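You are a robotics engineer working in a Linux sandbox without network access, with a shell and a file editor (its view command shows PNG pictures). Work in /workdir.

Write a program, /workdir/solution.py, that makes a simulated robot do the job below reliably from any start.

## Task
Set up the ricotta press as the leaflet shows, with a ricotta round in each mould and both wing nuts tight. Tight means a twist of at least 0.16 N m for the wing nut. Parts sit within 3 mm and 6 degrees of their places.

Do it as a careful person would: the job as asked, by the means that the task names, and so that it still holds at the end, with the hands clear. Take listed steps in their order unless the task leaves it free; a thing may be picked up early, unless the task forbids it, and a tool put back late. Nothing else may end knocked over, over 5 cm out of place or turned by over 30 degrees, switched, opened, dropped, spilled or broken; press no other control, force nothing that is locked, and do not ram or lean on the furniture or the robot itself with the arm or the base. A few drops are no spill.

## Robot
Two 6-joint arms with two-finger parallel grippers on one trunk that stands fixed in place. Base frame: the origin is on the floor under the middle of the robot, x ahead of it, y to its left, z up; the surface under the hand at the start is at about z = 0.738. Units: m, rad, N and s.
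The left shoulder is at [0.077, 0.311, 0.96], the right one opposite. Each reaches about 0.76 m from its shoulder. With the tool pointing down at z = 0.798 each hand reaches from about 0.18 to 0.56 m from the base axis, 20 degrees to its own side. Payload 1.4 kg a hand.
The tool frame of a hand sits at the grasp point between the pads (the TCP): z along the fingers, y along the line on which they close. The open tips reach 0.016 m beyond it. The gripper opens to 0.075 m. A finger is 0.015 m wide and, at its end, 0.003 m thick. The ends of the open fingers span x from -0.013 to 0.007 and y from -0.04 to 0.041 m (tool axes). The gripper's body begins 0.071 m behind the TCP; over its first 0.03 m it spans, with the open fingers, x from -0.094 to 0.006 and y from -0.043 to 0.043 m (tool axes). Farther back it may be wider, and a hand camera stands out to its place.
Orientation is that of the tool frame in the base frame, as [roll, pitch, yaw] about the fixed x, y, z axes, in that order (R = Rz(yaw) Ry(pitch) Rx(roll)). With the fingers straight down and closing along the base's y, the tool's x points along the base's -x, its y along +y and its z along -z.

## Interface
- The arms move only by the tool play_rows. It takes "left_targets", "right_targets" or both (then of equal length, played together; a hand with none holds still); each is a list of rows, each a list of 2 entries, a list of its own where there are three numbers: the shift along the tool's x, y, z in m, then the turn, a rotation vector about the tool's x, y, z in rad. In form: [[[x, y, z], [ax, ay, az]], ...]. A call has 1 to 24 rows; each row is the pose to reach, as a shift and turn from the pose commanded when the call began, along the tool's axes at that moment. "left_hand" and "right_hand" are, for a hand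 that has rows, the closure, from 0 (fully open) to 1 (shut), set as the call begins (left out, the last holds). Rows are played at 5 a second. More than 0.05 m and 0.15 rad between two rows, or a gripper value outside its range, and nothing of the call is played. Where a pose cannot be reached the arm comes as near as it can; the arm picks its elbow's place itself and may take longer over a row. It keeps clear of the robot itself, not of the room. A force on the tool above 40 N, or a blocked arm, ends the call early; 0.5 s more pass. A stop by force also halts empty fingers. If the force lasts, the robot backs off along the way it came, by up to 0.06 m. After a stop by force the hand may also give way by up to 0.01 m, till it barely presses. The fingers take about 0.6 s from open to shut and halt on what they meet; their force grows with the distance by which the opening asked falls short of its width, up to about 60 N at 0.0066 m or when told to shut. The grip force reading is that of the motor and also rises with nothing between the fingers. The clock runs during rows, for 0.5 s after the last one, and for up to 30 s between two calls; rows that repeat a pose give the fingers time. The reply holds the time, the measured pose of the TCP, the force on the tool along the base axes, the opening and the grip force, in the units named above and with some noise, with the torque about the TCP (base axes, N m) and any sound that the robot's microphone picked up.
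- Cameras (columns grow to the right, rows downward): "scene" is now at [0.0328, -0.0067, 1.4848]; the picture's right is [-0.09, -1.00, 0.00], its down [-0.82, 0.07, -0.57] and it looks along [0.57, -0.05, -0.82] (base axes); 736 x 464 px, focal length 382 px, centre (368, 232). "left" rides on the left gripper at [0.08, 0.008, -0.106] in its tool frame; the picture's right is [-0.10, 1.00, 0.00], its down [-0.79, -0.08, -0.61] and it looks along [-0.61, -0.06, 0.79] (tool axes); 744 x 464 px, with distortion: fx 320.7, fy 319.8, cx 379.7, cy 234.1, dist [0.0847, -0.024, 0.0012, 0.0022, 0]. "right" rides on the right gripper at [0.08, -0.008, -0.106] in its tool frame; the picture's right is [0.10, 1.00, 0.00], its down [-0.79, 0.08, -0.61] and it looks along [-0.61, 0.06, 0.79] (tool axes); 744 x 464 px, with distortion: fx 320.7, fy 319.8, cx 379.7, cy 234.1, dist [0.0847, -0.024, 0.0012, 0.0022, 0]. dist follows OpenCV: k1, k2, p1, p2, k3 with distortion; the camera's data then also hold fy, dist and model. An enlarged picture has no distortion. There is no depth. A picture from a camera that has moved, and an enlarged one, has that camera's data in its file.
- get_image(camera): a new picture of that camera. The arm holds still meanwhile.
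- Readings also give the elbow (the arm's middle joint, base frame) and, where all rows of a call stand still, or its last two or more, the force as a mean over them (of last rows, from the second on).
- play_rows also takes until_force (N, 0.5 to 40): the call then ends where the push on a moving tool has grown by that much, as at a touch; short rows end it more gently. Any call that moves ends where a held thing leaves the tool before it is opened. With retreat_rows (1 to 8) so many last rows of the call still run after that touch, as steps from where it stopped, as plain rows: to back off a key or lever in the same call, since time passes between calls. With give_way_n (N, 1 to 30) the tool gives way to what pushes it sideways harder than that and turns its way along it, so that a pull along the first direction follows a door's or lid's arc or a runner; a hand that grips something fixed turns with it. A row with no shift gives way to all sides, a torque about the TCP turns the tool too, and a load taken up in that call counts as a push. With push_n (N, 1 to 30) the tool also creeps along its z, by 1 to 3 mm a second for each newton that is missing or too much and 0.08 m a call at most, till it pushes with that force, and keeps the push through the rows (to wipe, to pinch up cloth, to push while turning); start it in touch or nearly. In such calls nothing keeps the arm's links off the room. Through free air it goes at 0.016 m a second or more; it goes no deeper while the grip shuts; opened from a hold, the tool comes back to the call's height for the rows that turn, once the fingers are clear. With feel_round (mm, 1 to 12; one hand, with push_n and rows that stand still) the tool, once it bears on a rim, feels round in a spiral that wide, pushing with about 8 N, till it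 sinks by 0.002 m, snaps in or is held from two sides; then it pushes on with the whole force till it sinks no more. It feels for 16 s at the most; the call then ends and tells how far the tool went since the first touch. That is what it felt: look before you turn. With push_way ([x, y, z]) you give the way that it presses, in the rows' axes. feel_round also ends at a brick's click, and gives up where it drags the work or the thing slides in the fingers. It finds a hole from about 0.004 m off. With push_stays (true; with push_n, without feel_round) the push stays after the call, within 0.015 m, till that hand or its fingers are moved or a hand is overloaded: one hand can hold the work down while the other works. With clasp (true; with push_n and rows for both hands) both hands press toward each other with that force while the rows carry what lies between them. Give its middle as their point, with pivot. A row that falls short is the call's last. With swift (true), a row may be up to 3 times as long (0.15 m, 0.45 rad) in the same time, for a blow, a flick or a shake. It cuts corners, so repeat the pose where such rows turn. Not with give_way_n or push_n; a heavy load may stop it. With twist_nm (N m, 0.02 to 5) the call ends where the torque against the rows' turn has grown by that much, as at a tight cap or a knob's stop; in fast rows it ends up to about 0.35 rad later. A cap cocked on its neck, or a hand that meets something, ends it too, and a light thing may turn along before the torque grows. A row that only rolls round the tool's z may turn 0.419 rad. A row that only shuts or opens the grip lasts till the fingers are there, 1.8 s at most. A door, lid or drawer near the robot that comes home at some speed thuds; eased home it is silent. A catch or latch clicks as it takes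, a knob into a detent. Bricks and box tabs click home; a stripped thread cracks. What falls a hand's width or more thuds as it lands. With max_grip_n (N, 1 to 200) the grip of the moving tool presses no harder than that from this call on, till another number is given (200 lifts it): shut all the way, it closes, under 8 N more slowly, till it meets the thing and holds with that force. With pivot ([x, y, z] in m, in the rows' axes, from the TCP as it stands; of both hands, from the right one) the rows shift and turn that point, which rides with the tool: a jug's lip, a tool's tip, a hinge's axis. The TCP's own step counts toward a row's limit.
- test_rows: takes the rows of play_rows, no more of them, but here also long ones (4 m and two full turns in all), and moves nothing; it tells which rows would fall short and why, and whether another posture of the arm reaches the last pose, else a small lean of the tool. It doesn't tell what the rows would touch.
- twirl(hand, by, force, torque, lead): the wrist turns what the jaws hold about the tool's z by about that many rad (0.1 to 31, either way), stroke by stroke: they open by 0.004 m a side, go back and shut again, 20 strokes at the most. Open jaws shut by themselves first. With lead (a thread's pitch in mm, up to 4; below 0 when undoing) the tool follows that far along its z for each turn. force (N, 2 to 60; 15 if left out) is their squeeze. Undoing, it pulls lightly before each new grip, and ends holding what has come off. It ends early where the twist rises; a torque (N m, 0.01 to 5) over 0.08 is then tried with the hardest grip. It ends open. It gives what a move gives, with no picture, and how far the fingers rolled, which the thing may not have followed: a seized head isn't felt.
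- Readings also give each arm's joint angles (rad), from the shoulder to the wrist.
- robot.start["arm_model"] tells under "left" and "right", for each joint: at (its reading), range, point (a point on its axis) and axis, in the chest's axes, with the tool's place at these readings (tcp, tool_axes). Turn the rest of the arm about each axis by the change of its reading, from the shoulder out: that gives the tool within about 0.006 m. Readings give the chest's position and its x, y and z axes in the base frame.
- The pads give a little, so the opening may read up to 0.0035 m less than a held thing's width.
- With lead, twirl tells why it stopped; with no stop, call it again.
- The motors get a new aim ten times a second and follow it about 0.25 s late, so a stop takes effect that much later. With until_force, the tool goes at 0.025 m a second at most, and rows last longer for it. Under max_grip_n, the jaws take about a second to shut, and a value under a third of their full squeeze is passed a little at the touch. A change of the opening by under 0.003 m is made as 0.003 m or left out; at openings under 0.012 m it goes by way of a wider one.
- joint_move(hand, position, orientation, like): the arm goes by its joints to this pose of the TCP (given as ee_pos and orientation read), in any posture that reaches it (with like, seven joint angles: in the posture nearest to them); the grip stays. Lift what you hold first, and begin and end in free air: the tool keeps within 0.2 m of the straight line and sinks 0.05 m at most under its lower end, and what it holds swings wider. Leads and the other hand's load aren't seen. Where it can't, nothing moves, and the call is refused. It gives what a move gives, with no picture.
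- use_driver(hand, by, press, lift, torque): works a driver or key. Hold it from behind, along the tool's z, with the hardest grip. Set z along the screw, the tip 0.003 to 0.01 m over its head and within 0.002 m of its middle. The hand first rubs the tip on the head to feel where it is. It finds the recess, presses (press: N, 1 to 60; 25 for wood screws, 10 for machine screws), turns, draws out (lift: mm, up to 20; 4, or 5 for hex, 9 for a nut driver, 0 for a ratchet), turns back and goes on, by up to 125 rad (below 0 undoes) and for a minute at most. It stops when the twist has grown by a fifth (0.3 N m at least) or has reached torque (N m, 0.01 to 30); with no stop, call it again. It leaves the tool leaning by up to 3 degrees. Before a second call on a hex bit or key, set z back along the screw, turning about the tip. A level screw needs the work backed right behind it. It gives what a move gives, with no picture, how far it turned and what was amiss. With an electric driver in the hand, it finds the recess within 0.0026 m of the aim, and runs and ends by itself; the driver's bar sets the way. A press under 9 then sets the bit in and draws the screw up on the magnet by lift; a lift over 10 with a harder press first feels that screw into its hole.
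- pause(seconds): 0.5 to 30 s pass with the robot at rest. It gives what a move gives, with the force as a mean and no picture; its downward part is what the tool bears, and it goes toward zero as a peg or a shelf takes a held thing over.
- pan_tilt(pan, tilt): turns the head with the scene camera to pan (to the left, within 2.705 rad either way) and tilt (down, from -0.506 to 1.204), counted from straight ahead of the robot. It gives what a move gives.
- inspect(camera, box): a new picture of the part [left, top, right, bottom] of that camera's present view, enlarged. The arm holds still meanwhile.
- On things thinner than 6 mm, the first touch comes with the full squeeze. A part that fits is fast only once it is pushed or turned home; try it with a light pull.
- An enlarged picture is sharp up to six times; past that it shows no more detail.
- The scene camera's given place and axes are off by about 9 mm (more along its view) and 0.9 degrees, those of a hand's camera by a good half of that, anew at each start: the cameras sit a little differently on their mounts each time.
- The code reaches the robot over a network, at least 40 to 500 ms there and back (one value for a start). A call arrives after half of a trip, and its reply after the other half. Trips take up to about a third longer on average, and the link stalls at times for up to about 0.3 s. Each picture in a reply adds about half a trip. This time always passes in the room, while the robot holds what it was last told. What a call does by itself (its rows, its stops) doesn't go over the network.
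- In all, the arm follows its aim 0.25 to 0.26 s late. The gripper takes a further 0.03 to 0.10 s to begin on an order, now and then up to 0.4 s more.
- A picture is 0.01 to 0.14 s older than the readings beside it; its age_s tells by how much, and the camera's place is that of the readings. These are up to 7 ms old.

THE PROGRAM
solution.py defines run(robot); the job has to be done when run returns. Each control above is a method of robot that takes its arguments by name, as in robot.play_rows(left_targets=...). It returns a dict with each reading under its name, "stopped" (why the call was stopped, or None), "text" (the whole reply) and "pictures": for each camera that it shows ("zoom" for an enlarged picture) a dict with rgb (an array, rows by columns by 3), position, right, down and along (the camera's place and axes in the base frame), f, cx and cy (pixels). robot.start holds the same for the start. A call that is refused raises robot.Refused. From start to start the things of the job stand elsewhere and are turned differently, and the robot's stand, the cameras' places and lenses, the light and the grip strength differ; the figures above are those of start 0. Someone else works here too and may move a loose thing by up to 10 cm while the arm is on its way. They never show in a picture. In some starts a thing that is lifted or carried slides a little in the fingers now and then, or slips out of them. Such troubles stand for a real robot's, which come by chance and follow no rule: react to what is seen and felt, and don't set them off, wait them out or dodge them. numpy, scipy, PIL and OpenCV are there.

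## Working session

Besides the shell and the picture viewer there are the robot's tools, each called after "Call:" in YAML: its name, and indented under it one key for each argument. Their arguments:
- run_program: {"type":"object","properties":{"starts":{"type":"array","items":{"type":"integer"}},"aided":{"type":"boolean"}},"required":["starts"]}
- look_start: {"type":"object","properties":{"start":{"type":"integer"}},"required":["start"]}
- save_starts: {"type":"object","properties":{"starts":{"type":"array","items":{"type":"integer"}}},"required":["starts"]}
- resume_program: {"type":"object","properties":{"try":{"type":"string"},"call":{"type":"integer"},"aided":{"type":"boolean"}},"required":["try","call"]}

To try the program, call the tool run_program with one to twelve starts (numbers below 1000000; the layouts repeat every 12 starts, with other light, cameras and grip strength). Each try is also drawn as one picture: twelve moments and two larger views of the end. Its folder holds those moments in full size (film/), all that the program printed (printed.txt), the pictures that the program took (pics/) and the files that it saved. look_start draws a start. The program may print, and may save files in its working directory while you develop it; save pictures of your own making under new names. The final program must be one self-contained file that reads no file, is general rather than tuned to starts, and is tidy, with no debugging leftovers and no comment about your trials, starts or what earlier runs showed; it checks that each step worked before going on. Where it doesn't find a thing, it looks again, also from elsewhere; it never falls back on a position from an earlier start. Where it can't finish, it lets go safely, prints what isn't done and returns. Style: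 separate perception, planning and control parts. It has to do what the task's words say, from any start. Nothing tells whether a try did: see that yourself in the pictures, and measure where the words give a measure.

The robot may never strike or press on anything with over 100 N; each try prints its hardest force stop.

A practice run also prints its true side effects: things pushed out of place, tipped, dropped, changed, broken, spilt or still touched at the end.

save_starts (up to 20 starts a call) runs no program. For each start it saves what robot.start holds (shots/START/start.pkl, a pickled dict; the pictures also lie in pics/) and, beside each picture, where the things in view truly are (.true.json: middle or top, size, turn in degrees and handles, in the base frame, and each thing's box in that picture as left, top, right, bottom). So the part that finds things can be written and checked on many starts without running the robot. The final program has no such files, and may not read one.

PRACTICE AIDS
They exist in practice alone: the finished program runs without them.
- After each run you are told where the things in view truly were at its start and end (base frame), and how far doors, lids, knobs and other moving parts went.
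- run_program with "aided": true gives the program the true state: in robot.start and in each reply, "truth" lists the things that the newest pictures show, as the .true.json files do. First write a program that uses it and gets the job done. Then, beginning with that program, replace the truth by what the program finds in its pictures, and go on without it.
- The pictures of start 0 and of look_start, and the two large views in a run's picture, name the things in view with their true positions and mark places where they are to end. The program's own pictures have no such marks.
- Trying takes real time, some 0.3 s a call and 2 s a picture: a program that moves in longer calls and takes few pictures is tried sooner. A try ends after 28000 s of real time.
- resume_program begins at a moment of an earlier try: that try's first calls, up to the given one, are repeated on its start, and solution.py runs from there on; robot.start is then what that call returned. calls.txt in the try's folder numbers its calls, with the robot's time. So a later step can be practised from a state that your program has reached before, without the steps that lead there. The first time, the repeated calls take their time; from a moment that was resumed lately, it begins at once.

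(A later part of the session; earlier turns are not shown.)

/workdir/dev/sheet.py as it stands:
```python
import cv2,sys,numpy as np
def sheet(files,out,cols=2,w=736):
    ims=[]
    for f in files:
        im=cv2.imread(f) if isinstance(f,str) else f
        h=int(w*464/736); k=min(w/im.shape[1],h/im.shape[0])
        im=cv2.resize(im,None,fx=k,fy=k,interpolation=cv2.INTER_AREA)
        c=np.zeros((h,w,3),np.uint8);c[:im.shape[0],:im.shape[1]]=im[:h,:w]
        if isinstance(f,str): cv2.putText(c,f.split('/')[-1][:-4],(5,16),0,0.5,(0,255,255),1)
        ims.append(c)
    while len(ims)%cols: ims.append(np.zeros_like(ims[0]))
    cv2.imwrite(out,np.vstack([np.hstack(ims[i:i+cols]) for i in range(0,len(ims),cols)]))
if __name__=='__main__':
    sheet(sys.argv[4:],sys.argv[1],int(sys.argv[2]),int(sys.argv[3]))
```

```bash
cd /workdir/dev; cat p6_hand.py p7_plan.py
```

```text
# ----------------------------------------------------------------------------
# Control: one arm with its gripper
# ----------------------------------------------------------------------------
class Link:
    """The robot's controls, with the newest readings kept at hand."""

    def __init__(self, robot):
        self.robot, self.readings = robot, dict(robot.start)

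    def call(self, control, **arguments):
        reply = getattr(self.robot, control)(**arguments)
        self.readings.update(reply)
        return reply


class Hand:
    """Moves one gripper in the bench's frame.

    The readings are off by a shift of the wrist and a turn about it.  The
    hand's camera measures both; doubt is how far they may have drifted since.
    """

    def __init__(self, link, side):
        self.link, self.side = link, side
        self.offset, self.skew = np.zeros(3), np.eye(3)
        self.doubt = np.array([0.018, 3 * DEG])
        self.aim = self.reading
        self.free_lag = np.zeros(6)
        self.held, self.grasp = None, np.eye(4)

    def read(self, name):
        return np.array(self.link.readings[f"{self.side}_{name}"], float)

    @property
    def opening(self):
        return float(self.read("opening"))

    @property
    def reading(self):
        return rigid(Rotation.from_euler("xyz", self.read("orientation")).as_matrix(), self.read("ee_pos"))

    @property
    def pose(self):
        reading = self.reading
        rotation = self.skew @ reading[:3, :3]
        return rigid(rotation, apply(reading, WRIST_IN_TOOL) + self.offset - rotation @ WRIST_IN_TOOL)

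    @property
    def place(self):
        return self.pose[:3, 3]

    def as_read(self, pose):
        rotation = self.skew.T @ pose[:3, :3]
        return rigid(rotation, apply(pose, WRIST_IN_TOOL) - self.offset - rotation @ WRIST_IN_TOOL)

    def seen_at(self, pose):
        reading = self.reading
        self.skew = pose[:3, :3] @ reading[:3, :3].T
        self.offset = apply(pose, WRIST_IN_TOOL) - apply(reading, WRIST_IN_TOOL)

    def carried(self, tool=None):
        """The held part where it is now, or where it would be with the tool at another pose."""
        return self.held.at((self.pose if tool is None else tool) @ self.grasp)

    def margin(self, pose):
        return reach_margin(self.side, self.as_read(pose))

    def play(self, poses, hold=1, **options):
        """Shift the arm's aim as the tool would go from its present pose through these poses."""
        start, was = self.reading, np.eye(4)
        steps = [inverse(start) @ self.as_read(pose) for pose in poses]
        steps += steps[-1:] * hold
        for first in range(0, len(steps), 24):
            chunk = [inverse(was) @ step for step in steps[first:first + 24]]
            rows = [[twist[:3].tolist(), twist[3:].tolist()] for twist in map(to_twist, chunk)]
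            reply = self.link.call("play_rows", **{f"{self.side}_targets": rows}, **options)
            was, self.aim = was @ chunk[-1], self.aim @ chunk[-1]
            if reply["stopped"] or "out of reach" in reply["text"]:
                self.aim = displaced(self.reading, self.free_lag)
            if reply["stopped"]:
                break
        distance, angle = apart(start, self.reading)
        growth = np.array([0.04 * distance + 0.002 * angle, 0.08 * distance + 0.02 * angle])
        self.doubt = np.maximum(self.doubt, np.minimum(self.doubt + growth, [0.008, 1.5 * DEG]))
        return reply["stopped"]

    def go(self, waypoints, step=0.03, ending=()):
        """Move through free air."""
        stopped = self.play([*poses_along([self.pose, *waypoints], step, 0.14, eased=True), *ending])
        if stopped:
            raise Trouble(f"the {self.side} arm was stopped: {stopped}")

    def settle(self, goal, tolerance=2 * MM, lever=0.04, tries=4):
        """Go to a pose; a dying shake at the end frees the joints of their friction."""
        for _ in range(tries):
            aim = displaced(goal, -self.strain)
            self.go([aim], 0.014, shaken(aim))
            self.free_lag = self.lag()
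            miss = difference(goal, self.pose)
            if norm(miss[:3] * [1, 1, 0.4]) < tolerance and norm(miss[3:] * [0.5, 0.5, 1]) * lever < tolerance:
                break

    def lag(self):
        return difference(self.aim, self.reading)

    @property
    def strain(self):
        """How far the aim has run ahead of the tool since it last hung free: a shift and a turn."""
        return self.lag() - self.free_lag

    def nudge(self, shift, turn=(0, 0, 0), step=0.006, **options):
        goal = displaced(self.pose, np.concatenate([shift, turn]))
        return self.play(poses_along([self.pose, goal], step, 0.1), **options)

    def relax(self):
        """Take the strain out of the arm."""
        strain = self.strain
        self.nudge(-strain[:3], -strain[3:])

    def open_to(self, width):
        self.play([self.pose], **{f"{self.side}_hand": float(np.clip(1 - width / FULL_OPENING, 0, 1))})

    def shut(self, force):
        """Close the fingers with this force and tell how far apart they came to rest."""
        for _ in range(5):
            before = self.opening
            self.play([self.pose], hold=3, max_grip_n=force, **{f"{self.side}_hand": 1.0})
            if abs(self.opening - before) < 0.4 * MM:
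                break
        return self.opening


# ----------------------------------------------------------------------------
# Perception: the camera on a hand
# ----------------------------------------------------------------------------
class Eye:
    """Tells where a hand is among the things on the bench, and how it holds a part."""

    def __init__(self, hand, bench, picture):
        self.hand, self.bench = hand, bench
        self.camera = Camera(hand.link, hand.side, picture)
        self.mount = inverse(hand.reading) @ self.camera.wide.pose
        self.correction = np.eye(4)

    def pose_for(self, tool):
        return tool @ self.correction @ self.mount

    def view_of(self, points):
        hand = self.hand
        view = self.camera.enlarge(apply(inverse(self.pose_for(hand.pose)), points))
        view.pose = hand.pose @ self.correction @ inverse(hand.reading) @ view.pose
        view.screens = [Body(finger_screen(hand.opening), hand.pose)]
        return view

    def calibrate(self):
        """Find how the camera sits on its mount from the picture of the open fingers."""
        tool = self.hand.pose
        fingers = Body(finger_shape(self.hand.opening), tool)
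        view = self.view_of(apply(tool, grid([0.007], [-0.055, 0.055], [0.03, -0.025])))
        view.screens, fits = [], []
        for depth in (-0.014, 0.0, 0.014):
            guess = rigid(None, depth * view.pose[:3, 2])
            rough = search([view], [fingers.at(guess @ tool)], view.pose, [0.003, 0.003, 0.008, 0.007, 0.007, 0.007])
            fits.append(refine([view], [fingers], view.pose, [0.003, 0.003, 0.009, 0.007, 0.007, 0.007],
                               twist=to_twist(inverse(view.pose) @ rough.motion @ guess @ view.pose),
                               blurs=(6, 4, 3, 2, 1.5, 1)))
        fit = max(fits, key=lambda each: each.merit)
        if fit.score > 0.6:
            self.correction = inverse(tool) @ inverse(fit.motion) @ tool @ self.correction
        return fit.score > 0.6

    def locate(self, view, bodies, least=0.3):
        """Correct the hand's pose so that these bodies appear where the picture has them."""
        hand = self.hand
        frame = rigid(None, hand.place)
        others = [body for body in self.bench.everything() if body.kind != "rod" and body not in bodies]
        spread = np.repeat(hand.doubt + [MM, 0.3 * DEG], 3)
        turns = np.array([0, -1, 1] if spread[5] > 0.03 else [0]) * spread[5]
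        fit = search([view], bodies, frame, spread, others + ([hand.carried()] if hand.held else []), turns)
        if fit.score < least or fit.count < 25:
            return False
        self.shift(view, inverse(fit.motion))
        hand.doubt = np.minimum(hand.doubt, [1.5 * MM, 0.7 * DEG])
        return True

    def shift(self, view, motion):
        self.hand.seen_at(motion @ self.hand.pose)
        view.pose = motion @ view.pose
        view.screens = [body.at(motion @ body.pose) for body in view.screens]

    def pinpoint(self, view, body, spread, others=()):
        """Where an upright body is, if it may have slid and turned by about spread; and how sure that is."""
        turn = spread / 0.03 if body.kind == "bar" else spread / 0.01 if body.kind == "nut" else 1e-4
        others = [*others, *([self.hand.carried()] if self.hand.held else [])]
        fit = search([view], [body], body.pose, [spread, spread, 0.7 * MM, 0.004, 0.004, turn], others)
        pose = fit.motion @ body.pose
        return upright(pose[:3, 3], yaw_of(pose)), fit.score

    def weigh_up_grasp(self, view, spread):
        """Correct how the held part lies in the fingers and tell how well it is seen there."""
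        hand = self.hand
        part = hand.carried()
        fit = search([view], [part], hand.pose, spread * np.array([1, 0.4, 1, 10, 25, 10]),
                     [body for body in self.bench.everything() if body.kind != "tray"])
        if fit.score > 0.3:
            hand.grasp = inverse(hand.pose) @ fit.motion @ part.pose
        return fit.score

# ----------------------------------------------------------------------------
# Planning: grasps and ways that are within reach and clear of everything
# ----------------------------------------------------------------------------
PAD = np.array([0.0, 0.0, 0.010])
GRIP_DEPTH = {"mould": 22, "round": 10, "follower": 14, "bar": 6, "spacer": 7, "nut": 4}
JAW_ROOM = {"mould": 0.02, "round": 0.02, "follower": 0.024, "bar": 0.013, "spacer": 0.018, "nut": 0.014}
PEEK = {"bar": (0.0, 0.028, 0.01), "spacer": (0.006, 0.009, 0.014), "nut": (0.006, 0.009, 0.014)}
BAR_GRIP_X = 50.0
LOOK_DISTANCE = 0.075
LEAST_MARGIN = 0.07


def pad_pose(place, heading, tilt):
    """The tool's pose with the middle of its pads at place."""
    return tool_pose(place, heading, tilt) @ shifted(*-PAD)


def tip_drop(tilt):
    """How far the fingertips reach below the middle of the pads."""
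    return (TIP_REACH - PAD[2]) * np.cos(tilt) + 0.007 * np.sin(tilt)


def raised(pose, height):
    return shifted(z=height) @ pose


def backed_off(tool, distance):
    """The tool drawn back on a line between its own axis and the vertical."""
    way = UP - 1.5 * tool[:3, 2]
    return rigid(None, way * distance / norm(way)) @ tool


def park_pose(side):
    return tool_pose([0.19, 0.46 * SIDES[side], 1.0], -25 * DEG * SIDES[side], 10 * DEG)


class Grasp:
    """A way to take a part: the tool's heading and tilt, and the heading for putting it down."""

    def __init__(self, heading, tilt, onward, worth):
        self.heading, self.tilt, self.onward, self.worth = heading, tilt, onward, worth


class Planner:
    def __init__(self, bench):
        self.bench = bench

    def jaw_gap(self, kind):
        return min(FULL_OPENING, self.bench.size(WIDTH[kind]) + JAW_ROOM[kind])

    def grip_pose(self, kind, pose, heading, tilt):
        """The tool's pose on a part that stands at pose."""
        place = pose[:3, 3] + UP * max(self.bench.size(HEIGHT[kind]) - GRIP_DEPTH[kind] * MM, tip_drop(tilt) + 3 * MM)
        if kind in ("bar", "nut"):
            heading += wrapped(yaw_of(pose) - heading, np.pi)
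        if kind == "bar":
            place = place - self.bench.size(BAR_GRIP_X) * level(heading)
        return pad_pose(place, heading, tilt)

    def clearance(self, tools, points, ignored=(), floor=True):
        """For each tool pose, the least distance from these points of the hand to anything else."""
        tools = np.asarray(tools)
        points = (points @ tools[:, :3, :3].transpose(0, 2, 1) + tools[:, None, :3, 3]).reshape(-1, 3)
        gaps = points[:, 2] - self.bench.table + (0 if floor else 0.02)
        for body in self.bench.everything():
            if body not in ignored and body.kind not in ignored:
                top = body.place[2] + (0.03 if body.kind in ("rod", "tray") else 0.08)
                near = (points[:, 2] < top + 0.03) & (np.abs(points[:, :2] - body.place[:2]).max(axis=1) < (
                    0.22 if body.kind in ("press", "bar", "tray") else 0.09))
                if near.any():
                    extra = 0.008 if body.kind == "tray" and not floor else 0
                    gaps[near] = np.minimum(gaps[near], body.distance(points[near]) + extra)
        return gaps.reshape(len(tools), -1).min(axis=1)

    def comfort(self, hand, tools, opening, ignored):
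        """From 0 (just feasible) to 1: how much room and reach the hand has at these poses."""
        reach = min((hand.margin(tool) - LEAST_MARGIN) / 0.2 for tool in tools)
        if reach < 0:
            return reach - 1
        room = (self.clearance(tools, hand_points(opening), ignored, floor=False).min() - 0.003) / 0.012
        return min(reach, room, 1.0)

    def best_heading(self, hand, pose, lengthwise, poses_at, opening, ignored):
        ahead = bearing(hand.side, pose[:3, 3])
        if lengthwise:
            headings = ahead + wrapped(yaw_of(pose) + np.array([0, np.pi]) - ahead)
        else:
            headings = ahead + np.arange(-90, 91, 15) * DEG
        return max((self.comfort(hand, poses_at(heading), opening, ignored) - 0.1 * abs(heading - ahead), heading)
                   for heading in headings)

    def taking(self, hand, part, tilt):
        def poses_at(heading):
            tool = self.grip_pose(part.kind, part.pose, heading, tilt)
            return [tool, backed_off(tool, 0.03), backed_off(tool, LOOK_DISTANCE), raised(tool, 0.03)]
        return self.best_heading(hand, part.pose, part.kind in ("bar", "nut"), poses_at, self.jaw_gap(part.kind), [part])

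    def peek_place(self, hand, kind, mouth, heading):
        """Where to hold a part so that the camera sees both it and the mouth of its seat."""
        ahead, aside, up = PEEK.get(kind, (0.0, 0.0, 0.014))
        inward = np.sign(wrapped(heading - bearing(hand.side, mouth))) or 1
        return mouth + ahead * level(heading) + inward * aside * level(heading + np.pi / 2) + up * UP

    def putting(self, hand, kind, seat, mouth, tilt):
        def poses_at(heading):
            def holding(place):
                return self.grip_pose(kind, upright(place, yaw_of(seat) if kind == "bar" else heading), heading, tilt)
            lowest = {"nut": mouth - 0.006 * UP, "round": mouth - 0.024 * UP}.get(kind, seat[:3, 3])
            return [holding(lowest), holding(mouth + 0.01 * UP), holding(self.peek_place(hand, kind, mouth, heading))]
        beneath = {"round": ["mould"], "spacer": ["bar", "rod"], "nut": ["rod"]}.get(kind, [])
        return self.best_heading(hand, seat, kind == "bar", poses_at, self.jaw_gap(kind), beneath)

    def grasp(self, hand, part, seat, mouth):
        """The best way for this hand to take a part to a seat with its mouth at that place."""
        grasps = []
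        for tilt in np.arange(0, 46, 5) * DEG:
            worth, heading = self.taking(hand, part, tilt)
            if worth > -0.2:
                more, onward = self.putting(hand, part.kind, seat, mouth, tilt)
                grasps.append(Grasp(heading, tilt, onward, min(worth, more) + 0.1 * max(worth, more) - 0.3 * tilt))
        return max(grasps, key=lambda grasp: grasp.worth, default=Grasp(0, 0, 0, -9))

    def hauling(self, hand, end, presses):
        """The tool's poses on a rod while the press goes through these poses, and the reach to spare."""
        def tools(tilt):
            places = [apply(press, [end * self.bench.size(ROD_X), 0, self.bench.size(ROD_TOP) - 0.05]) for press in presses]
            return [pad_pose(place - 0.005 * level(bearing(hand.side, place)), bearing(hand.side, place), tilt)
                    for place in places]

        def spare(tilt):
            poses = [raised(tool, 0.035) for tool in tools(tilt)]
            return min(0.25, *map(hand.margin, poses)) - 0.1 * tilt

        tilt = max(np.arange(10, 46, 5) * DEG, key=spare)
        return tools(tilt), spare(tilt)

    def turning(self, hand, nut):
        """The tilt at which this hand best swings through half a turn on a nut, and the reach to spare."""
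        def spare(tilt):
            headings = bearing(hand.side, nut.place) + np.linspace(-95, 95, 9) * DEG
            poses = [self.grip_pose("nut", upright(nut.place + 0.006 * UP, h), h, tilt) for h in headings]
            return min(0.2, *map(hand.margin, poses)) - 0.1 * tilt

        tilt = max(np.arange(0, 21, 5) * DEG, key=spare)
        return tilt, spare(tilt)

    def route(self, hand, goal):
        """Waypoints from where the hand is to goal."""
        start, points = hand.pose, hand_points(hand.opening)
        if hand.held:
            points = np.vstack([points, apply(hand.grasp, hand.held.shape.outline(UP, 0.008)[0])])
        for room in (0.03, 0.02, 0.012):
            way = self.way_with_room(hand, start, goal, points, room + hand.doubt[0])
            if way:
                return way
        raise Trouble(f"the {hand.side} hand finds no free way")

    def way_with_room(self, hand, start, goal, points, room):
        def free(a, b, needed):
            poses = poses_along([a, b], 0.012, 0.08)
            least = min(0.03, hand.margin(a), hand.margin(b))
            return (least > -0.1 and all(hand.margin(pose) >= least - 0.005 for pose in poses[::2])
                    and self.clearance(poses, points).min() >= needed)

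        def escapes(pose):
            needed = min(room, self.clearance([pose], points)[0] - 0.002)
            inward = np.append((shoulder_of(hand.side) - pose[:3, 3])[:2], 0)
            found = []
            for back in (0, 0.04, 0.09, 0.15):
                for up in (0, 0.02, 0.05, 0.08, 0.12, 0.16, 0.2):
                    via = rigid(None, up * UP + back * inward / norm(inward)) @ pose
                    if (hand.margin(via) > 0.03 and self.clearance([via], points)[0] >= room
                            and free(pose, via, needed)):
                        found.append(via)
            return found

        def length(way):
            return sum(apart(a, b)[0] + 0.02 for a, b in zip([start, *way], way) if sum(apart(a, b)) > 0)

        arrivals = escapes(goal)
        ways = [[a, b, goal] for a in escapes(start) for b in arrivals]
        for way in sorted(ways, key=length)[:150]:
            if free(way[0], way[1], room):
                return [pose for before, pose in zip([start, *way], way) if sum(apart(before, pose)) > 1e-6] or [goal]
        for a, b, _ in sorted(ways, key=length)[:150]:
            place = (a[:3, 3] + b[:3, 3]) / 2
            middle = upright(place, bearing(hand.side, place) - yaw_of(a @ FINGERS_DOWN)) @ rigid(a[:3, :3])
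            if free(a, middle, room) and free(middle, b, room):
                return [a, middle, b, goal]
        return None


class HaulPlanner:
    """Plans how to draw the loose press to where both arms reach all over it.

    Lifted a little by one rod, the press trails its other end like a barrow.
    A state is its x, y and yaw; a move is the end held, a turn and an advance.
    """

    MOVES = grid(ENDS, np.arange(-80, 81, 5) * DEG, np.arange(-0.015, 0.17, 0.015))
    CELL = 0.005

    def __init__(self, bench):
        self.bench = bench
        self.start = np.array([*bench.press.place[:2], yaw_of(bench.press.pose)])
        rim = grid(np.linspace(-120, 120, 7), np.linspace(-68, 68, 5), [0])[:, :2]
        self.rim = bench.size(rim[(np.abs(rim) == [120, 68]).any(axis=1)])
        self.room = self.map_room()
        self.least_room = min(0.02, self.room_at(self.start[None])[0] - 0.003)
        self.deepest = self.points(self.start[None], self.rim)[..., 0].max() + 0.005
        self.fronts = [min(corners_of(tray), key=lambda corner: corner[0]) for tray in bench.trays]

    def map_room(self):
        bench = self.bench
        xs, ys = (np.arange(low, high, self.CELL) for low, high in WORK_AREA.T)
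        points = grid(xs, ys, [bench.table + 3 * MM])
        gaps = [body.distance(points) for body in [*bench.trays, *bench.loose]]
        return np.min([np.ones(len(points)), *gaps], axis=0).reshape(len(ys), len(xs)).T

    @staticmethod
    def points(states, local):
        cos, sin = np.cos(states[:, 2:]), np.sin(states[:, 2:])
        x, y = np.transpose(local)
        return np.stack([states[:, :1] + cos * x - sin * y, states[:, 1:2] + sin * x + cos * y], axis=-1)

    def room_at(self, states):
        cells = np.round((self.points(states, self.rim) - WORK_AREA[0]) / self.CELL).astype(int)
        cells = np.clip(cells, 0, np.array(self.room.shape) - 1)
        return self.room[cells[..., 0], cells[..., 1]].min(axis=1)

    def hauled(self, states, moves, share=1.0):
        end, turn, advance = moves[:, 0], share * moves[:, 1], share * moves[:, 2]
        yaws = states[:, 2] + np.outer([0, 0.5, 1], turn)
        lengths = end * np.array([-self.bench.size(120) + 0 * turn, advance, self.bench.size(120) + 0 * turn])
        shift = np.column_stack([(lengths * np.cos(yaws)).sum(axis=0), (lengths * np.sin(yaws)).sum(axis=0), turn])
        return states + shift

    def rods(self, states):
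        return self.points(states, [(end * self.bench.size(ROD_X), 0) for end in ENDS])

    def misfit(self, states):
        """By how many metres the rods and rings lie beyond the easy reach of the arms."""
        rods = self.rods(states)
        left, right = (np.linalg.norm(rods - shoulder_of(side)[:2], axis=2) for side in SIDES)
        is_left = rods[..., 1] > rods[:, ::-1, 1]
        own, other = np.where(is_left, left, right), np.where(is_left, right - 0.52, left - 0.55)
        askew = np.abs(wrapped(states[:, 2] - np.pi / 2, np.pi)) - 10 * DEG
        return (np.maximum(own - 0.4, 0) + 0.5 * np.maximum(other, 0)).sum(axis=1) + 0.06 * np.maximum(askew, 0)

    def on_table(self, states):
        """The trays stand on the table, so whatever lies behind their fronts does too."""
        rods = self.rods(states)
        if len(self.fronts) == 2:
            a, b = self.fronts
            front = a[0] + (rods[..., 1] - a[1]) * (b[0] - a[0]) / (b[1] - a[1])
        else:
            front = 0.37
        nearest = min(0.025, np.min(self.rods(self.start[None])[..., 0] - np.mean(front)))
        return (rods[..., 0] - front).min(axis=1) >= nearest

    def effort(self, states, moves):
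        """What each move costs; infinite where it cannot be made."""
        possible, reaches = np.ones(len(states), bool), []
        for share in np.linspace(0, 1, 6):
            now = self.hauled(states, moves, share)
            held = self.rods(now)[np.arange(len(now)), (moves[:, 0] > 0).astype(int)]
            reaches.append([np.linalg.norm(held - shoulder_of(side)[:2], axis=1) for side in SIDES])
            if share:
                possible &= (self.room_at(now) >= self.least_room) & self.on_table(now)
                possible &= self.points(now, self.rim)[..., 0].max(axis=1) <= self.deepest
        reach = np.max(reaches, axis=0).min(axis=0)
        cost = 0.008 + 0.003 * np.abs(moves[:, 1]) + 0.02 * np.abs(moves[:, 2]) + 0.15 * np.maximum(reach - 0.54, 0)
        return np.where(possible & (reach < 0.61), cost, np.inf)

    def next_move(self):
        """The end to hold and the press's poses along the first move of the best plan; None if it stands well."""
        states, spent, firsts = self.start[None], np.zeros(1), None
        best, least = None, self.misfit(states)[0] - 0.004
        for _ in range(4):
            origin, move = (index.ravel() for index in np.indices((len(states), len(self.MOVES))))
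            reached = self.hauled(states[origin], self.MOVES[move])
            misfit = self.misfit(reached)
            keep = np.flatnonzero(self.on_table(reached))
            keep = keep[np.argsort(misfit[keep] + spent[origin[keep]])[:40000]]
            total = spent[origin[keep]] + self.effort(states[origin[keep]], self.MOVES[move[keep]])
            order = np.argsort(total + misfit[keep])[:min(500, np.isfinite(total).sum())]
            if not len(order):
                break
            keep = keep[order]
            states, spent, firsts = reached[keep], total[order], move[keep] if firsts is None else firsts[origin[keep]]
            if spent[0] + misfit[keep[0]] < least:
                best, least = self.MOVES[firsts[0]], spent[0] + misfit[keep[0]]
        if best is None:
            return None
        path = [self.hauled(self.start[None], best[None], share)[0] for share in np.linspace(0, 1, 9)]
        return int(best[0]), [upright((x, y, self.bench.table), yaw) for x, y, yaw in path]


def corners_of(tray):
    x, y = tray.shape.solids[0].offsets[:2]
    return apply(tray.pose, grid([-x, x], [-y, y], [0]))
```

```bash
cd /workdir/dev; cat p8_skills.py p9_job.py dbg.py core.py
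```

```text
# ----------------------------------------------------------------------------
# Control: what one arm does with the help of its camera
# ----------------------------------------------------------------------------
GRIP_FORCE = {"mould": 14, "round": 4, "follower": 25, "bar": 45, "spacer": 25, "nut": 30, "rod": 60}
PAD_GIVE = 0.9 * MM
BLOCKED_STRAIN = 8 * MM


class Worker:
    """One arm with its camera."""

    def __init__(self, link, side, bench, planner):
        self.bench, self.planner = bench, planner
        self.hand = Hand(link, side)
        self.eye = Eye(self.hand, bench, link.robot.start["pictures"][side])

    def travel(self, goal):
        hand = self.hand
        hand.go(self.planner.route(hand, goal), 0.025 if hand.held else 0.032)
        hand.settle(goal, 5 * MM, tries=1)

    def park(self):
        goal = park_pose(self.hand.side)
        if apart(self.hand.pose, goal)[0] > 0.03:
            self.hand.go(self.planner.route(self.hand, goal))

    def sight_press(self):
        """Find where the hand is from the press with all that is on it."""
        assembly = self.bench.assembly()
        if not self.eye.locate(self.eye.view_of(box_around(assembly, 0.01 + self.hand.doubt[0])), assembly):
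            raise Trouble("the press is not where it was")

    def sight(self, part):
        """Find a loose part from where the hand is, among its neighbours."""
        hand, eye, bench = self.hand, self.eye, self.bench
        others = [body for body in bench.loose if body is not part]
        group = [part] + [body for body in others if norm(body.place - part.place) < 0.14]
        view = eye.view_of(box_around([part], 0.03 + 2 * hand.doubt[0]))
        if not eye.locate(view, group, least=0.25):
            raise Trouble(f"the {part.kind} and its neighbours are not where they were")
        pose, score = eye.pinpoint(view, part, 0.005, others)
        if score < 0.35:
            raise Trouble(f"the {part.kind} is not where it was")
        part.pose = pose

    def close_in(self, goal):
        """Cover the last stretch to a grip without a shake."""
        hand = self.hand
        hand.go([between(hand.pose, goal, 1 - 0.004 / max(apart(hand.pose, goal)[0], 0.004))], 0.008)
        for _ in range(2):
            if apart(hand.pose, goal)[0] > MM:
                hand.go([goal], 0.004)

    def take(self, part, grasp):
        """Grip a loose part; tells the width between the fingers."""
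        hand, bench = self.hand, self.bench

        def tool():
            return self.planner.grip_pose(part.kind, part.pose, grasp.heading, grasp.tilt)

        hand.open_to(self.planner.jaw_gap(part.kind))
        self.travel(backed_off(tool(), LOOK_DISTANCE))
        self.sight(part)
        hand.settle(backed_off(tool(), GRIP_DEPTH[part.kind] * MM + 0.02))
        self.sight(part)
        self.close_in(tool())
        grasp_in_tool = inverse(hand.pose) @ part.pose
        width = hand.shut(GRIP_FORCE[part.kind]) + PAD_GIVE
        if abs(width - bench.size(WIDTH[part.kind])) > 1.5 * MM + (0.02 + 2 * bench.scale_doubt) * width:
            raise Trouble(f"the fingers did not close on the {part.kind}")
        bench.loose.remove(part)
        hand.held, hand.grasp = part, grasp_in_tool
        hand.grasp[1, 3] = 0
        return width

    def lift(self):
        hand = self.hand
        hand.go([raised(hand.pose, 0.03)], 0.008)
        self.check_grasp(self.eye.view_of(box_around([hand.carried()], 0.008)), 2.5 * MM)

    def check_grasp(self, view, spread):
        if self.eye.weigh_up_grasp(view, spread) < 0.3:
            raise Trouble(f"the {self.hand.held.kind} is not seen in the fingers")

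    def tool_for(self, place, heading=None):
        """The tool's pose that has the held part upright at place, turned as little as may be or to a heading."""
        hand = self.hand
        now = hand.carried().pose
        axis = np.cross(now[:3, 2], UP)
        part = rigid(Rotation.from_rotvec(axis * lean_of(now) / (norm(axis) + 1e-12)).as_matrix() @ now[:3, :3], place)
        tool = part @ inverse(hand.grasp)
        if heading is not None:
            tool = swung(tool, place, heading - yaw_of(tool @ FINGERS_DOWN))
        if hand.held.kind == "bar":
            tool = swung(tool, place, wrapped(yaw_of(self.bench.press.pose) - yaw_of(tool @ hand.grasp), np.pi))
        return tool

    def put(self, end, heading):
        """Bring the held part into its seat and let go of it."""
        hand, bench, kind = self.hand, self.bench, self.hand.held.kind

        def peek():
            return self.tool_for(self.planner.peek_place(hand, kind, bench.mouth(kind, end), heading), heading)

        self.travel(raised(peek(), 0.008))
        self.sight_press()
        for _ in range(5):
            hand.settle(peek())
            self.sight_seat(end)
            mouth = bench.mouth(kind, end)
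            hand.settle(self.tool_for(mouth + 0.008 * UP), 0.8 * MM, lever=0.15 if kind == "bar" else 0.04)
            if self.lower_into(end, mouth):
                return self.release(end)
            hand.relax()
            hand.nudge((mouth[2] + 0.012 - hand.carried().place[2]) * UP)
        raise Trouble(f"the {kind} does not go into its seat")

    def sight_seat(self, end):
        """Look closely at the held part and the seat under it."""
        hand, eye, bench, kind = self.hand, self.eye, self.bench, self.hand.held.kind
        mouth = bench.mouth(kind, end)
        if kind == "bar":
            points = box_around([bench.rod(each) for each in ENDS], 0.012)
        else:
            points = mouth + grid([-1, 1], [-1, 1], [-1, 0]) * (bench.size(WIDTH[kind]) / 2 + 0.012)
        view = eye.view_of(np.vstack([points, box_around([hand.carried()], 0.004)]))
        self.check_grasp(view, 1.5 * MM)
        if not eye.locate(view, bench.assembly()):
            raise Trouble("the press is not where it was")

    def lower_into(self, end, mouth):
        """Lower the held part until it is home or sticks; tells whether it is home."""
        hand, kind = self.hand, self.hand.held.kind
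        home = self.bench.seat(kind, end)[2, 3] + (0.008 if kind == "bar" else 0.003)
        lowest = home - 0.016
        if kind == "round":
            tips = apply(hand.pose, PAD)[2] - tip_drop(lean_of(hand.pose @ FINGERS_DOWN))
            lowest = mouth[2] + 0.003 - (tips - hand.carried().place[2])
            home = lowest + 0.004
        elif kind == "nut":
            home = mouth[2] - 0.0035
        for _ in range(3):
            self.sink(mouth, lowest)
            if hand.carried().place[2] < home:
                return True
            hand.play(shaken(hand.pose, 0.7))
        return False

    def sink(self, mouth, lowest):
        """Steer the held part down to the mouth, then let it slide on until it is stopped."""
        hand = self.hand
        while hand.strain[2] > -BLOCKED_STRAIN:
            foot = hand.carried().place[2]
            if foot < lowest + 0.5 * MM:
                break
            step = min(2.5 * MM if foot > mouth[2] - 0.008 else 0.006, foot - lowest + 0.5 * MM)
            if foot > mouth[2] + MM:
                hand.go([self.tool_for([*mouth[:2], foot - step])], 0.004)
            elif hand.nudge(-step * UP, step=0.003):
                break

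    def release(self, end):
        hand, bench, part = self.hand, self.bench, self.hand.carried()
        hand.relax()
        hand.open_to(self.planner.jaw_gap(part.kind))
        if part.kind == "round":
            part.pose = upright(bench.seated["mould", end].place + bench.size(SEAT_Z["round"] - SEAT_Z["mould"]) * UP)
        hand.held, part.pose = None, upright(part.place, yaw_of(part.pose))
        hand.go([backed_off(hand.pose, GRIP_DEPTH[part.kind] * MM + 0.025)], 0.012)
        self.sight_press()
        view = self.eye.view_of(box_around([part], 0.01))
        fit = search([view], [part], part.pose, [0.0015, 0.0015, 0.002, 0.03, 0.03, 0.05], bench.assembly())
        part.pose = fit.motion @ part.pose
        bench.seated[part.kind, end] = part

    def haul(self, end, presses):
        """Take the press by a rod and draw it through these poses."""
        hand, bench = self.hand, self.bench
        tools = self.planner.hauling(hand, end, presses)[0]
        hand.open_to(0.055)
        self.travel(backed_off(tools[0], 0.09))
        self.sight_press()
        hand.settle(backed_off(tools[0], 0.06), 3 * MM)
        self.close_in(tools[0])
        if not 0.004 < hand.shut(GRIP_FORCE["rod"]) < 0.011:
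            raise Trouble("the fingers did not close on the rod")
        foot = hand.place[2]
        while hand.place[2] < foot + 0.004 and hand.strain[2] < 0.04:
            hand.nudge(0.008 * UP)
        start = hand.pose
        path = [displaced(start, difference(tool, tools[0])) for tool in tools]
        hand.play(poses_along(path, 0.008, 0.05))
        for _ in range(2):
            miss = (path[-1][:3, 3] - hand.place) * [1, 1, 0]
            if norm(miss) > 0.004 and norm(hand.strain[:2]) < 0.04:
                hand.nudge(miss * min(1.0, 0.02 / norm(miss)))
        hand.nudge(-hand.strain[2] * UP)
        hand.relax()
        hand.open_to(0.055)
        bench.move_press(presses[-1])
        hand.go([backed_off(hand.pose, 0.075)], 0.015)

# ----------------------------------------------------------------------------
# The job
# ----------------------------------------------------------------------------
ORDER = ("mould", "round", "follower", "bar", "spacer", "nut")


class Job:
    def __init__(self, robot):
        self.link, self.bench = Link(robot), Bench()
        self.planner = Planner(self.bench)
        self.workers = [Worker(self.link, side, self.bench, self.planner) for side in SIDES]
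        self.surveyor = None

    def start_up(self):
        for worker in self.workers:
            goal = park_pose(worker.hand.side)
            worker.hand.go([goal])
            worker.hand.settle(goal, tries=1)
            worker.eye.calibrate()
        self.surveyor = Surveyor(self.link, self.bench)
        self.survey()

    def survey(self):
        for worker in self.workers:
            worker.park()
        self.surveyor.survey_press()
        self.surveyor.survey_trays()
        self.surveyor.survey_parts()

    def bring_press_near(self):
        for _ in range(7):
            move = HaulPlanner(self.bench).next_move()
            if move is None:
                return
            worker = max(self.workers, key=lambda each: self.planner.hauling(each.hand, *move)[1])
            worker.haul(*move)
            worker.park()
            self.surveyor.survey_press()

    def open_seats(self, kind):
        return [end for end in ([0] if kind == "bar" else ENDS) if (kind, end) not in self.bench.seated]

    def choose(self, kind):
        """The worker, the part, the seat and the grasp to go on with, so that the next part has a good way too."""
        bench, options = self.bench, {}
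        parts, ends = [body for body in bench.loose if body.kind == kind], self.open_seats(kind)
        if not parts:
            raise Trouble(f"no {kind} is to be seen")
        for part in parts:
            for end in ends:
                grasps = [(self.planner.grasp(worker.hand, part, bench.seat(kind, end), bench.mouth(kind, end)), worker)
                          for worker in self.workers]
                options[part, end] = max(grasps, key=lambda entry: entry[0].worth)

        def merit(pair):
            worths = [options[other][0].worth for other in options
                      if other == pair or (other[0] is not pair[0] and other[1] != pair[1])]
            return min(worths), -options[pair][0].worth

        part, end = max(options, key=merit)
        return options[part, end][1], part, end, options[part, end][0]

    def install(self, kind):
        worker, part, end, grasp = self.choose(kind)
        for other in self.workers:
            if other is not worker:
                other.park()
        width = worker.take(part, grasp)
        if kind == "mould" and self.bench.scale_doubt > 0.01:
            self.rescale(width / (WIDTH[kind] * MM), worker.hand)
        worker.lift()
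        worker.put(end, grasp.onward)

    def rescale(self, scale, hand):
        """Take the parts' size from the width of a gripped one."""
        eye, factor = self.surveyor.eye, scale / self.bench.scale
        self.bench.rescale(scale, eye)
        self.bench.scale_doubt = 0.005
        hand.held.shape = self.bench.shapes[hand.held.kind]
        for worker in self.workers:
            worker.hand.offset += (factor - 1) * (worker.hand.place - eye)
            worker.hand.doubt = np.maximum(worker.hand.doubt, [0.005, DEG])
import core,pickle,sys,os,time,traceback
from core import *
NAME={'cheese mould':'mould','ricotta round':'round','wooden follower':'follower','pressing bar':'bar','rod spacer':'spacer','wing nut':'nut','press base':'press'}
class Rec:
    def __init__(s,robot):
        s._r=robot;s.start=robot.start;s.Refused=robot.Refused;s.log=[('start',{},robot.start)];s.truth=robot.start.get('truth',[]);s.n=0
    def __getattr__(s,n):
        if n.startswith('__'): raise AttributeError(n)
        def f(**kw):
            r=getattr(s._r,n)(**kw);s.n+=1;s.log.append((n,kw,{k:v for k,v in r.items() if k!='pictures'}))
            if 'pictures' in r and r['pictures']: s.pic=r['pictures'];s.truth=r.get('truth',[])
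            if r.get('stopped'): say('   STOP',n,r['stopped'])
            if 'heard' in r['text'].lower() or 'sound' in r['text'].lower(): say('   SOUND',[l for l in r['text'].splitlines() if 'heard' in l.lower() or 'sound' in l.lower()])
            return r
        return f
    def save(s): pickle.dump(s.log,open('log.pkl','wb'))
R=[None]
def say(*a):
    with open('dbg.txt','a') as f: print('%4d'%R[0].n,*a,file=f)
def mm(x,d=1): return np.round(np.array(x)*1e3,d)
def tw(T): return np.round(to_twist(T)*[1e3,1e3,1e3,57.3,57.3,57.3],1)
def truth(kind=None): return [(NAME.get(t['name']),t['centre'],t['yaw'],t['tilt']) for t in R[0].truth if NAME.get(t['name']) and kind in(None,NAME.get(t['name']))]
def install(robot):
    R[0]=rec=Rec(robot);os.makedirs('fit',exist_ok=True)
    real=core.search;count=[0]
    def search(views,bodies,frame,spread,*a,**k):
        f=real(views,bodies,frame,spread,*a,**k);v=views[0];who=sys._getframe(1).f_code.co_name
        if who=='calibrate': return f
        others=a[0] if a else k.get('others',())
        moved=[b.at(f.motion@b.pose) for b in bodies]
        if not hasattr(v,'im'): v.im=draw(v,[]);v.tag='%04d'%rec.n;v.row=0
        v.im=draw(v,moved,others,im=v.im,col={'locate':(0,0,255),'weigh_up_grasp':(0,255,0)}.get(who,(255,0,0)));v.row+=1
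        cv2.putText(v.im,'%s %.2f'%(who,f.score),(5,20+18*v.row),0,.5,(0,255,255),1)
        cv2.imwrite('fit/%s.jpg'%v.tag,v.im)
        P=bodies[0].place
        say('   fit %-14s %-8s %d sc %.2f n %3d cost %4.1f'%(who,bodies[0].kind,len(bodies),f.score,f.count,f.cost),mm(apply(f.motion,P)-P),tw(f.motion)[3:])
        return f
    core.search=search
    return rec
def state(h,tag=''):
    say(tag,h.side,'p',mm(h.place),'ori',np.round(np.degrees(Rotation.from_matrix((h.pose@FINGERS_DOWN)[:3,:3]).as_euler('xyz')),1),'strain',mm(h.strain[:3]),np.round(h.strain[3:]*57.3,1),'F',h.read('force'),'M',h.read('moment'),'op',mm(h.opening))
Link.__getstate__=lambda s:{'readings':{k:v for k,v in s.readings.items() if k!='pictures'}}
def restore(path,robot,link_of):
    st=pickle.load(open('/workdir/runs/'+path,'rb'));link=link_of(st);link.robot=robot;link.readings.update(robot.start);return st
def guarded(main):
    def run(robot):
        robot=install(robot)
        try: main(robot)
        except Exception: say(traceback.format_exc());print(traceback.format_exc()[-600:])
        finally: robot.save()
    return run
def trace(cls,*names):
    for name in names:
        def wrap(f,name=name):
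            def g(s,*a,**k):
                h=getattr(s,'hand',s if isinstance(s,Hand) else None)
                if name in LOUD: say('>>',name,*[x for x in a if isinstance(x,(str,int))])
                r=f(s,*a,**k)
                if name in AFTER: AFTER[name](s,a,r)
                return r
            return g
        setattr(cls,name,wrap(getattr(cls,name)))
def rel(s,kind,end):
    b=s.bench;P=inverse(b.press.pose)@b.seated[kind,end].pose;return mm(P[:3,3]/b.scale),round(lean_of(P)/DEG,1)
def true_rel():
    T=[t for t in R[0].truth if t['name']=='press base']
    if not T: return ''
    p=T[0];s=p['size'][0]/.24;P=inverse(upright([*p['centre'][:2],p['foot_top_z'][0]],p['yaw']*DEG))
    return [(NAME[t['name']],mm(apply(P,[*t['centre'][:2],t['foot_top_z'][0]])/s,0).tolist(),t['tilt']) for t in R[0].truth if NAME.get(t['name'],'press')!='press' and t['foot_top_z'][0]>p['foot_top_z'][0]+.015]
LOUD={'take','put','haul','install','release','screw','recover'}
AFTER=dict(
 settle=lambda s,a,r: say('   settle',mm(difference(a[0],s.pose)[:3]),np.round(difference(a[0],s.pose)[3:]/DEG,1)),
 close_in=lambda s,a,r: say('   close_in',mm(difference(a[0],s.hand.pose)[:3]),'strain',mm(s.hand.strain[:3])),
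 take=lambda s,a,r: say('   took',a[0].kind,'width',mm(r),'expected',mm(s.bench.size(WIDTH[a[0].kind])),'true',[mm(t['size'][1]) for t in R[0].truth if NAME.get(t['name'])==a[0].kind][:1],'grasp',tw(s.hand.grasp)),
 sink=lambda s,a,r: say('   sink foot-mouth',mm(s.hand.carried().place-a[0]),'z/s',mm((s.hand.carried().place[2]-s.bench.press.place[2])/s.bench.scale),'strain',mm(s.hand.strain[:3]),'F',s.hand.read('force')),
 release=lambda s,a,r: say('   seated',list(s.bench.seated)[-1],rel(s,*list(s.bench.seated)[-1]),'true',true_rel()[-3:]),
 choose=lambda s,a,r: say('   choose',r[0].hand.side,mm(r[1].place,0),r[2],np.round(np.degrees([r[3].heading,r[3].tilt,r[3].onward])),round(r[3].worth,2)),
 survey_press=lambda s,a,r: say('   press',mm(s.bench.press.place,0),round(yaw_of(s.bench.press.pose)/DEG),'scale %.3f'%s.bench.scale,truth('press')),
 survey_parts=lambda s,a,r: say('   parts',[b.kind[0] for b in s.bench.loose],len(s.bench.trays)),
 haul=lambda s,a,r: say('   hauled',s.hand.side,mm(a[1][0][:2,3],0),'->',mm(a[1][-1][:2,3],0),round(yaw_of(a[1][-1])/DEG)),
 calibrate=lambda s,a,r: say('   calibrate',r,tw(s.correction)),
)
for cls in (Hand,Worker,Job,Surveyor,Eye): trace(cls,*[n for n in set(AFTER)|LOUD if n in vars(cls)])
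def checkpoint(job,name):
    pickle.dump(job,open('ck_%d_%s.pkl'%(R[0].n+getattr(job,'n0',0),name),'wb'))
def resume_job(path,robot):
    job=restore(path,robot,lambda j:j.link);job.n0=int(path.split('ck_')[1].split('_')[0]);return job
import glob as _g, pickle, sys, os
for _f in sorted(_g.glob('/workdir/dev/p[0-9]_*.py')):
    exec(compile(open(_f).read(),_f,'exec'))
np.set_printoptions(precision=4,suppress=True,linewidth=170)
from sheet import sheet
def load(n):
    return pickle.load(open(sorted(_g.glob('/workdir/runs/%03d_*'%n if isinstance(n,int) else '/workdir/runs/'+n))[-1]+'/log.pkl','rb'))
def draw(view,bodies,others=(),im=None,col=(0,0,255),k=1,spacing=7):
    if im is None: im=cv2.resize((255*(view.rgb[:,:,::-1]/255.)**0.75).astype(np.uint8),None,fx=k,fy=k,interpolation=cv2.INTER_CUBIC)
    if bodies:
      for p in view.outline(bodies,others,spacing)[1]:
        cv2.circle(im,tuple(np.round(((p+.5)*k-.5)*16).astype(int)),12,col,-1,cv2.LINE_AA,4)
    return im
```

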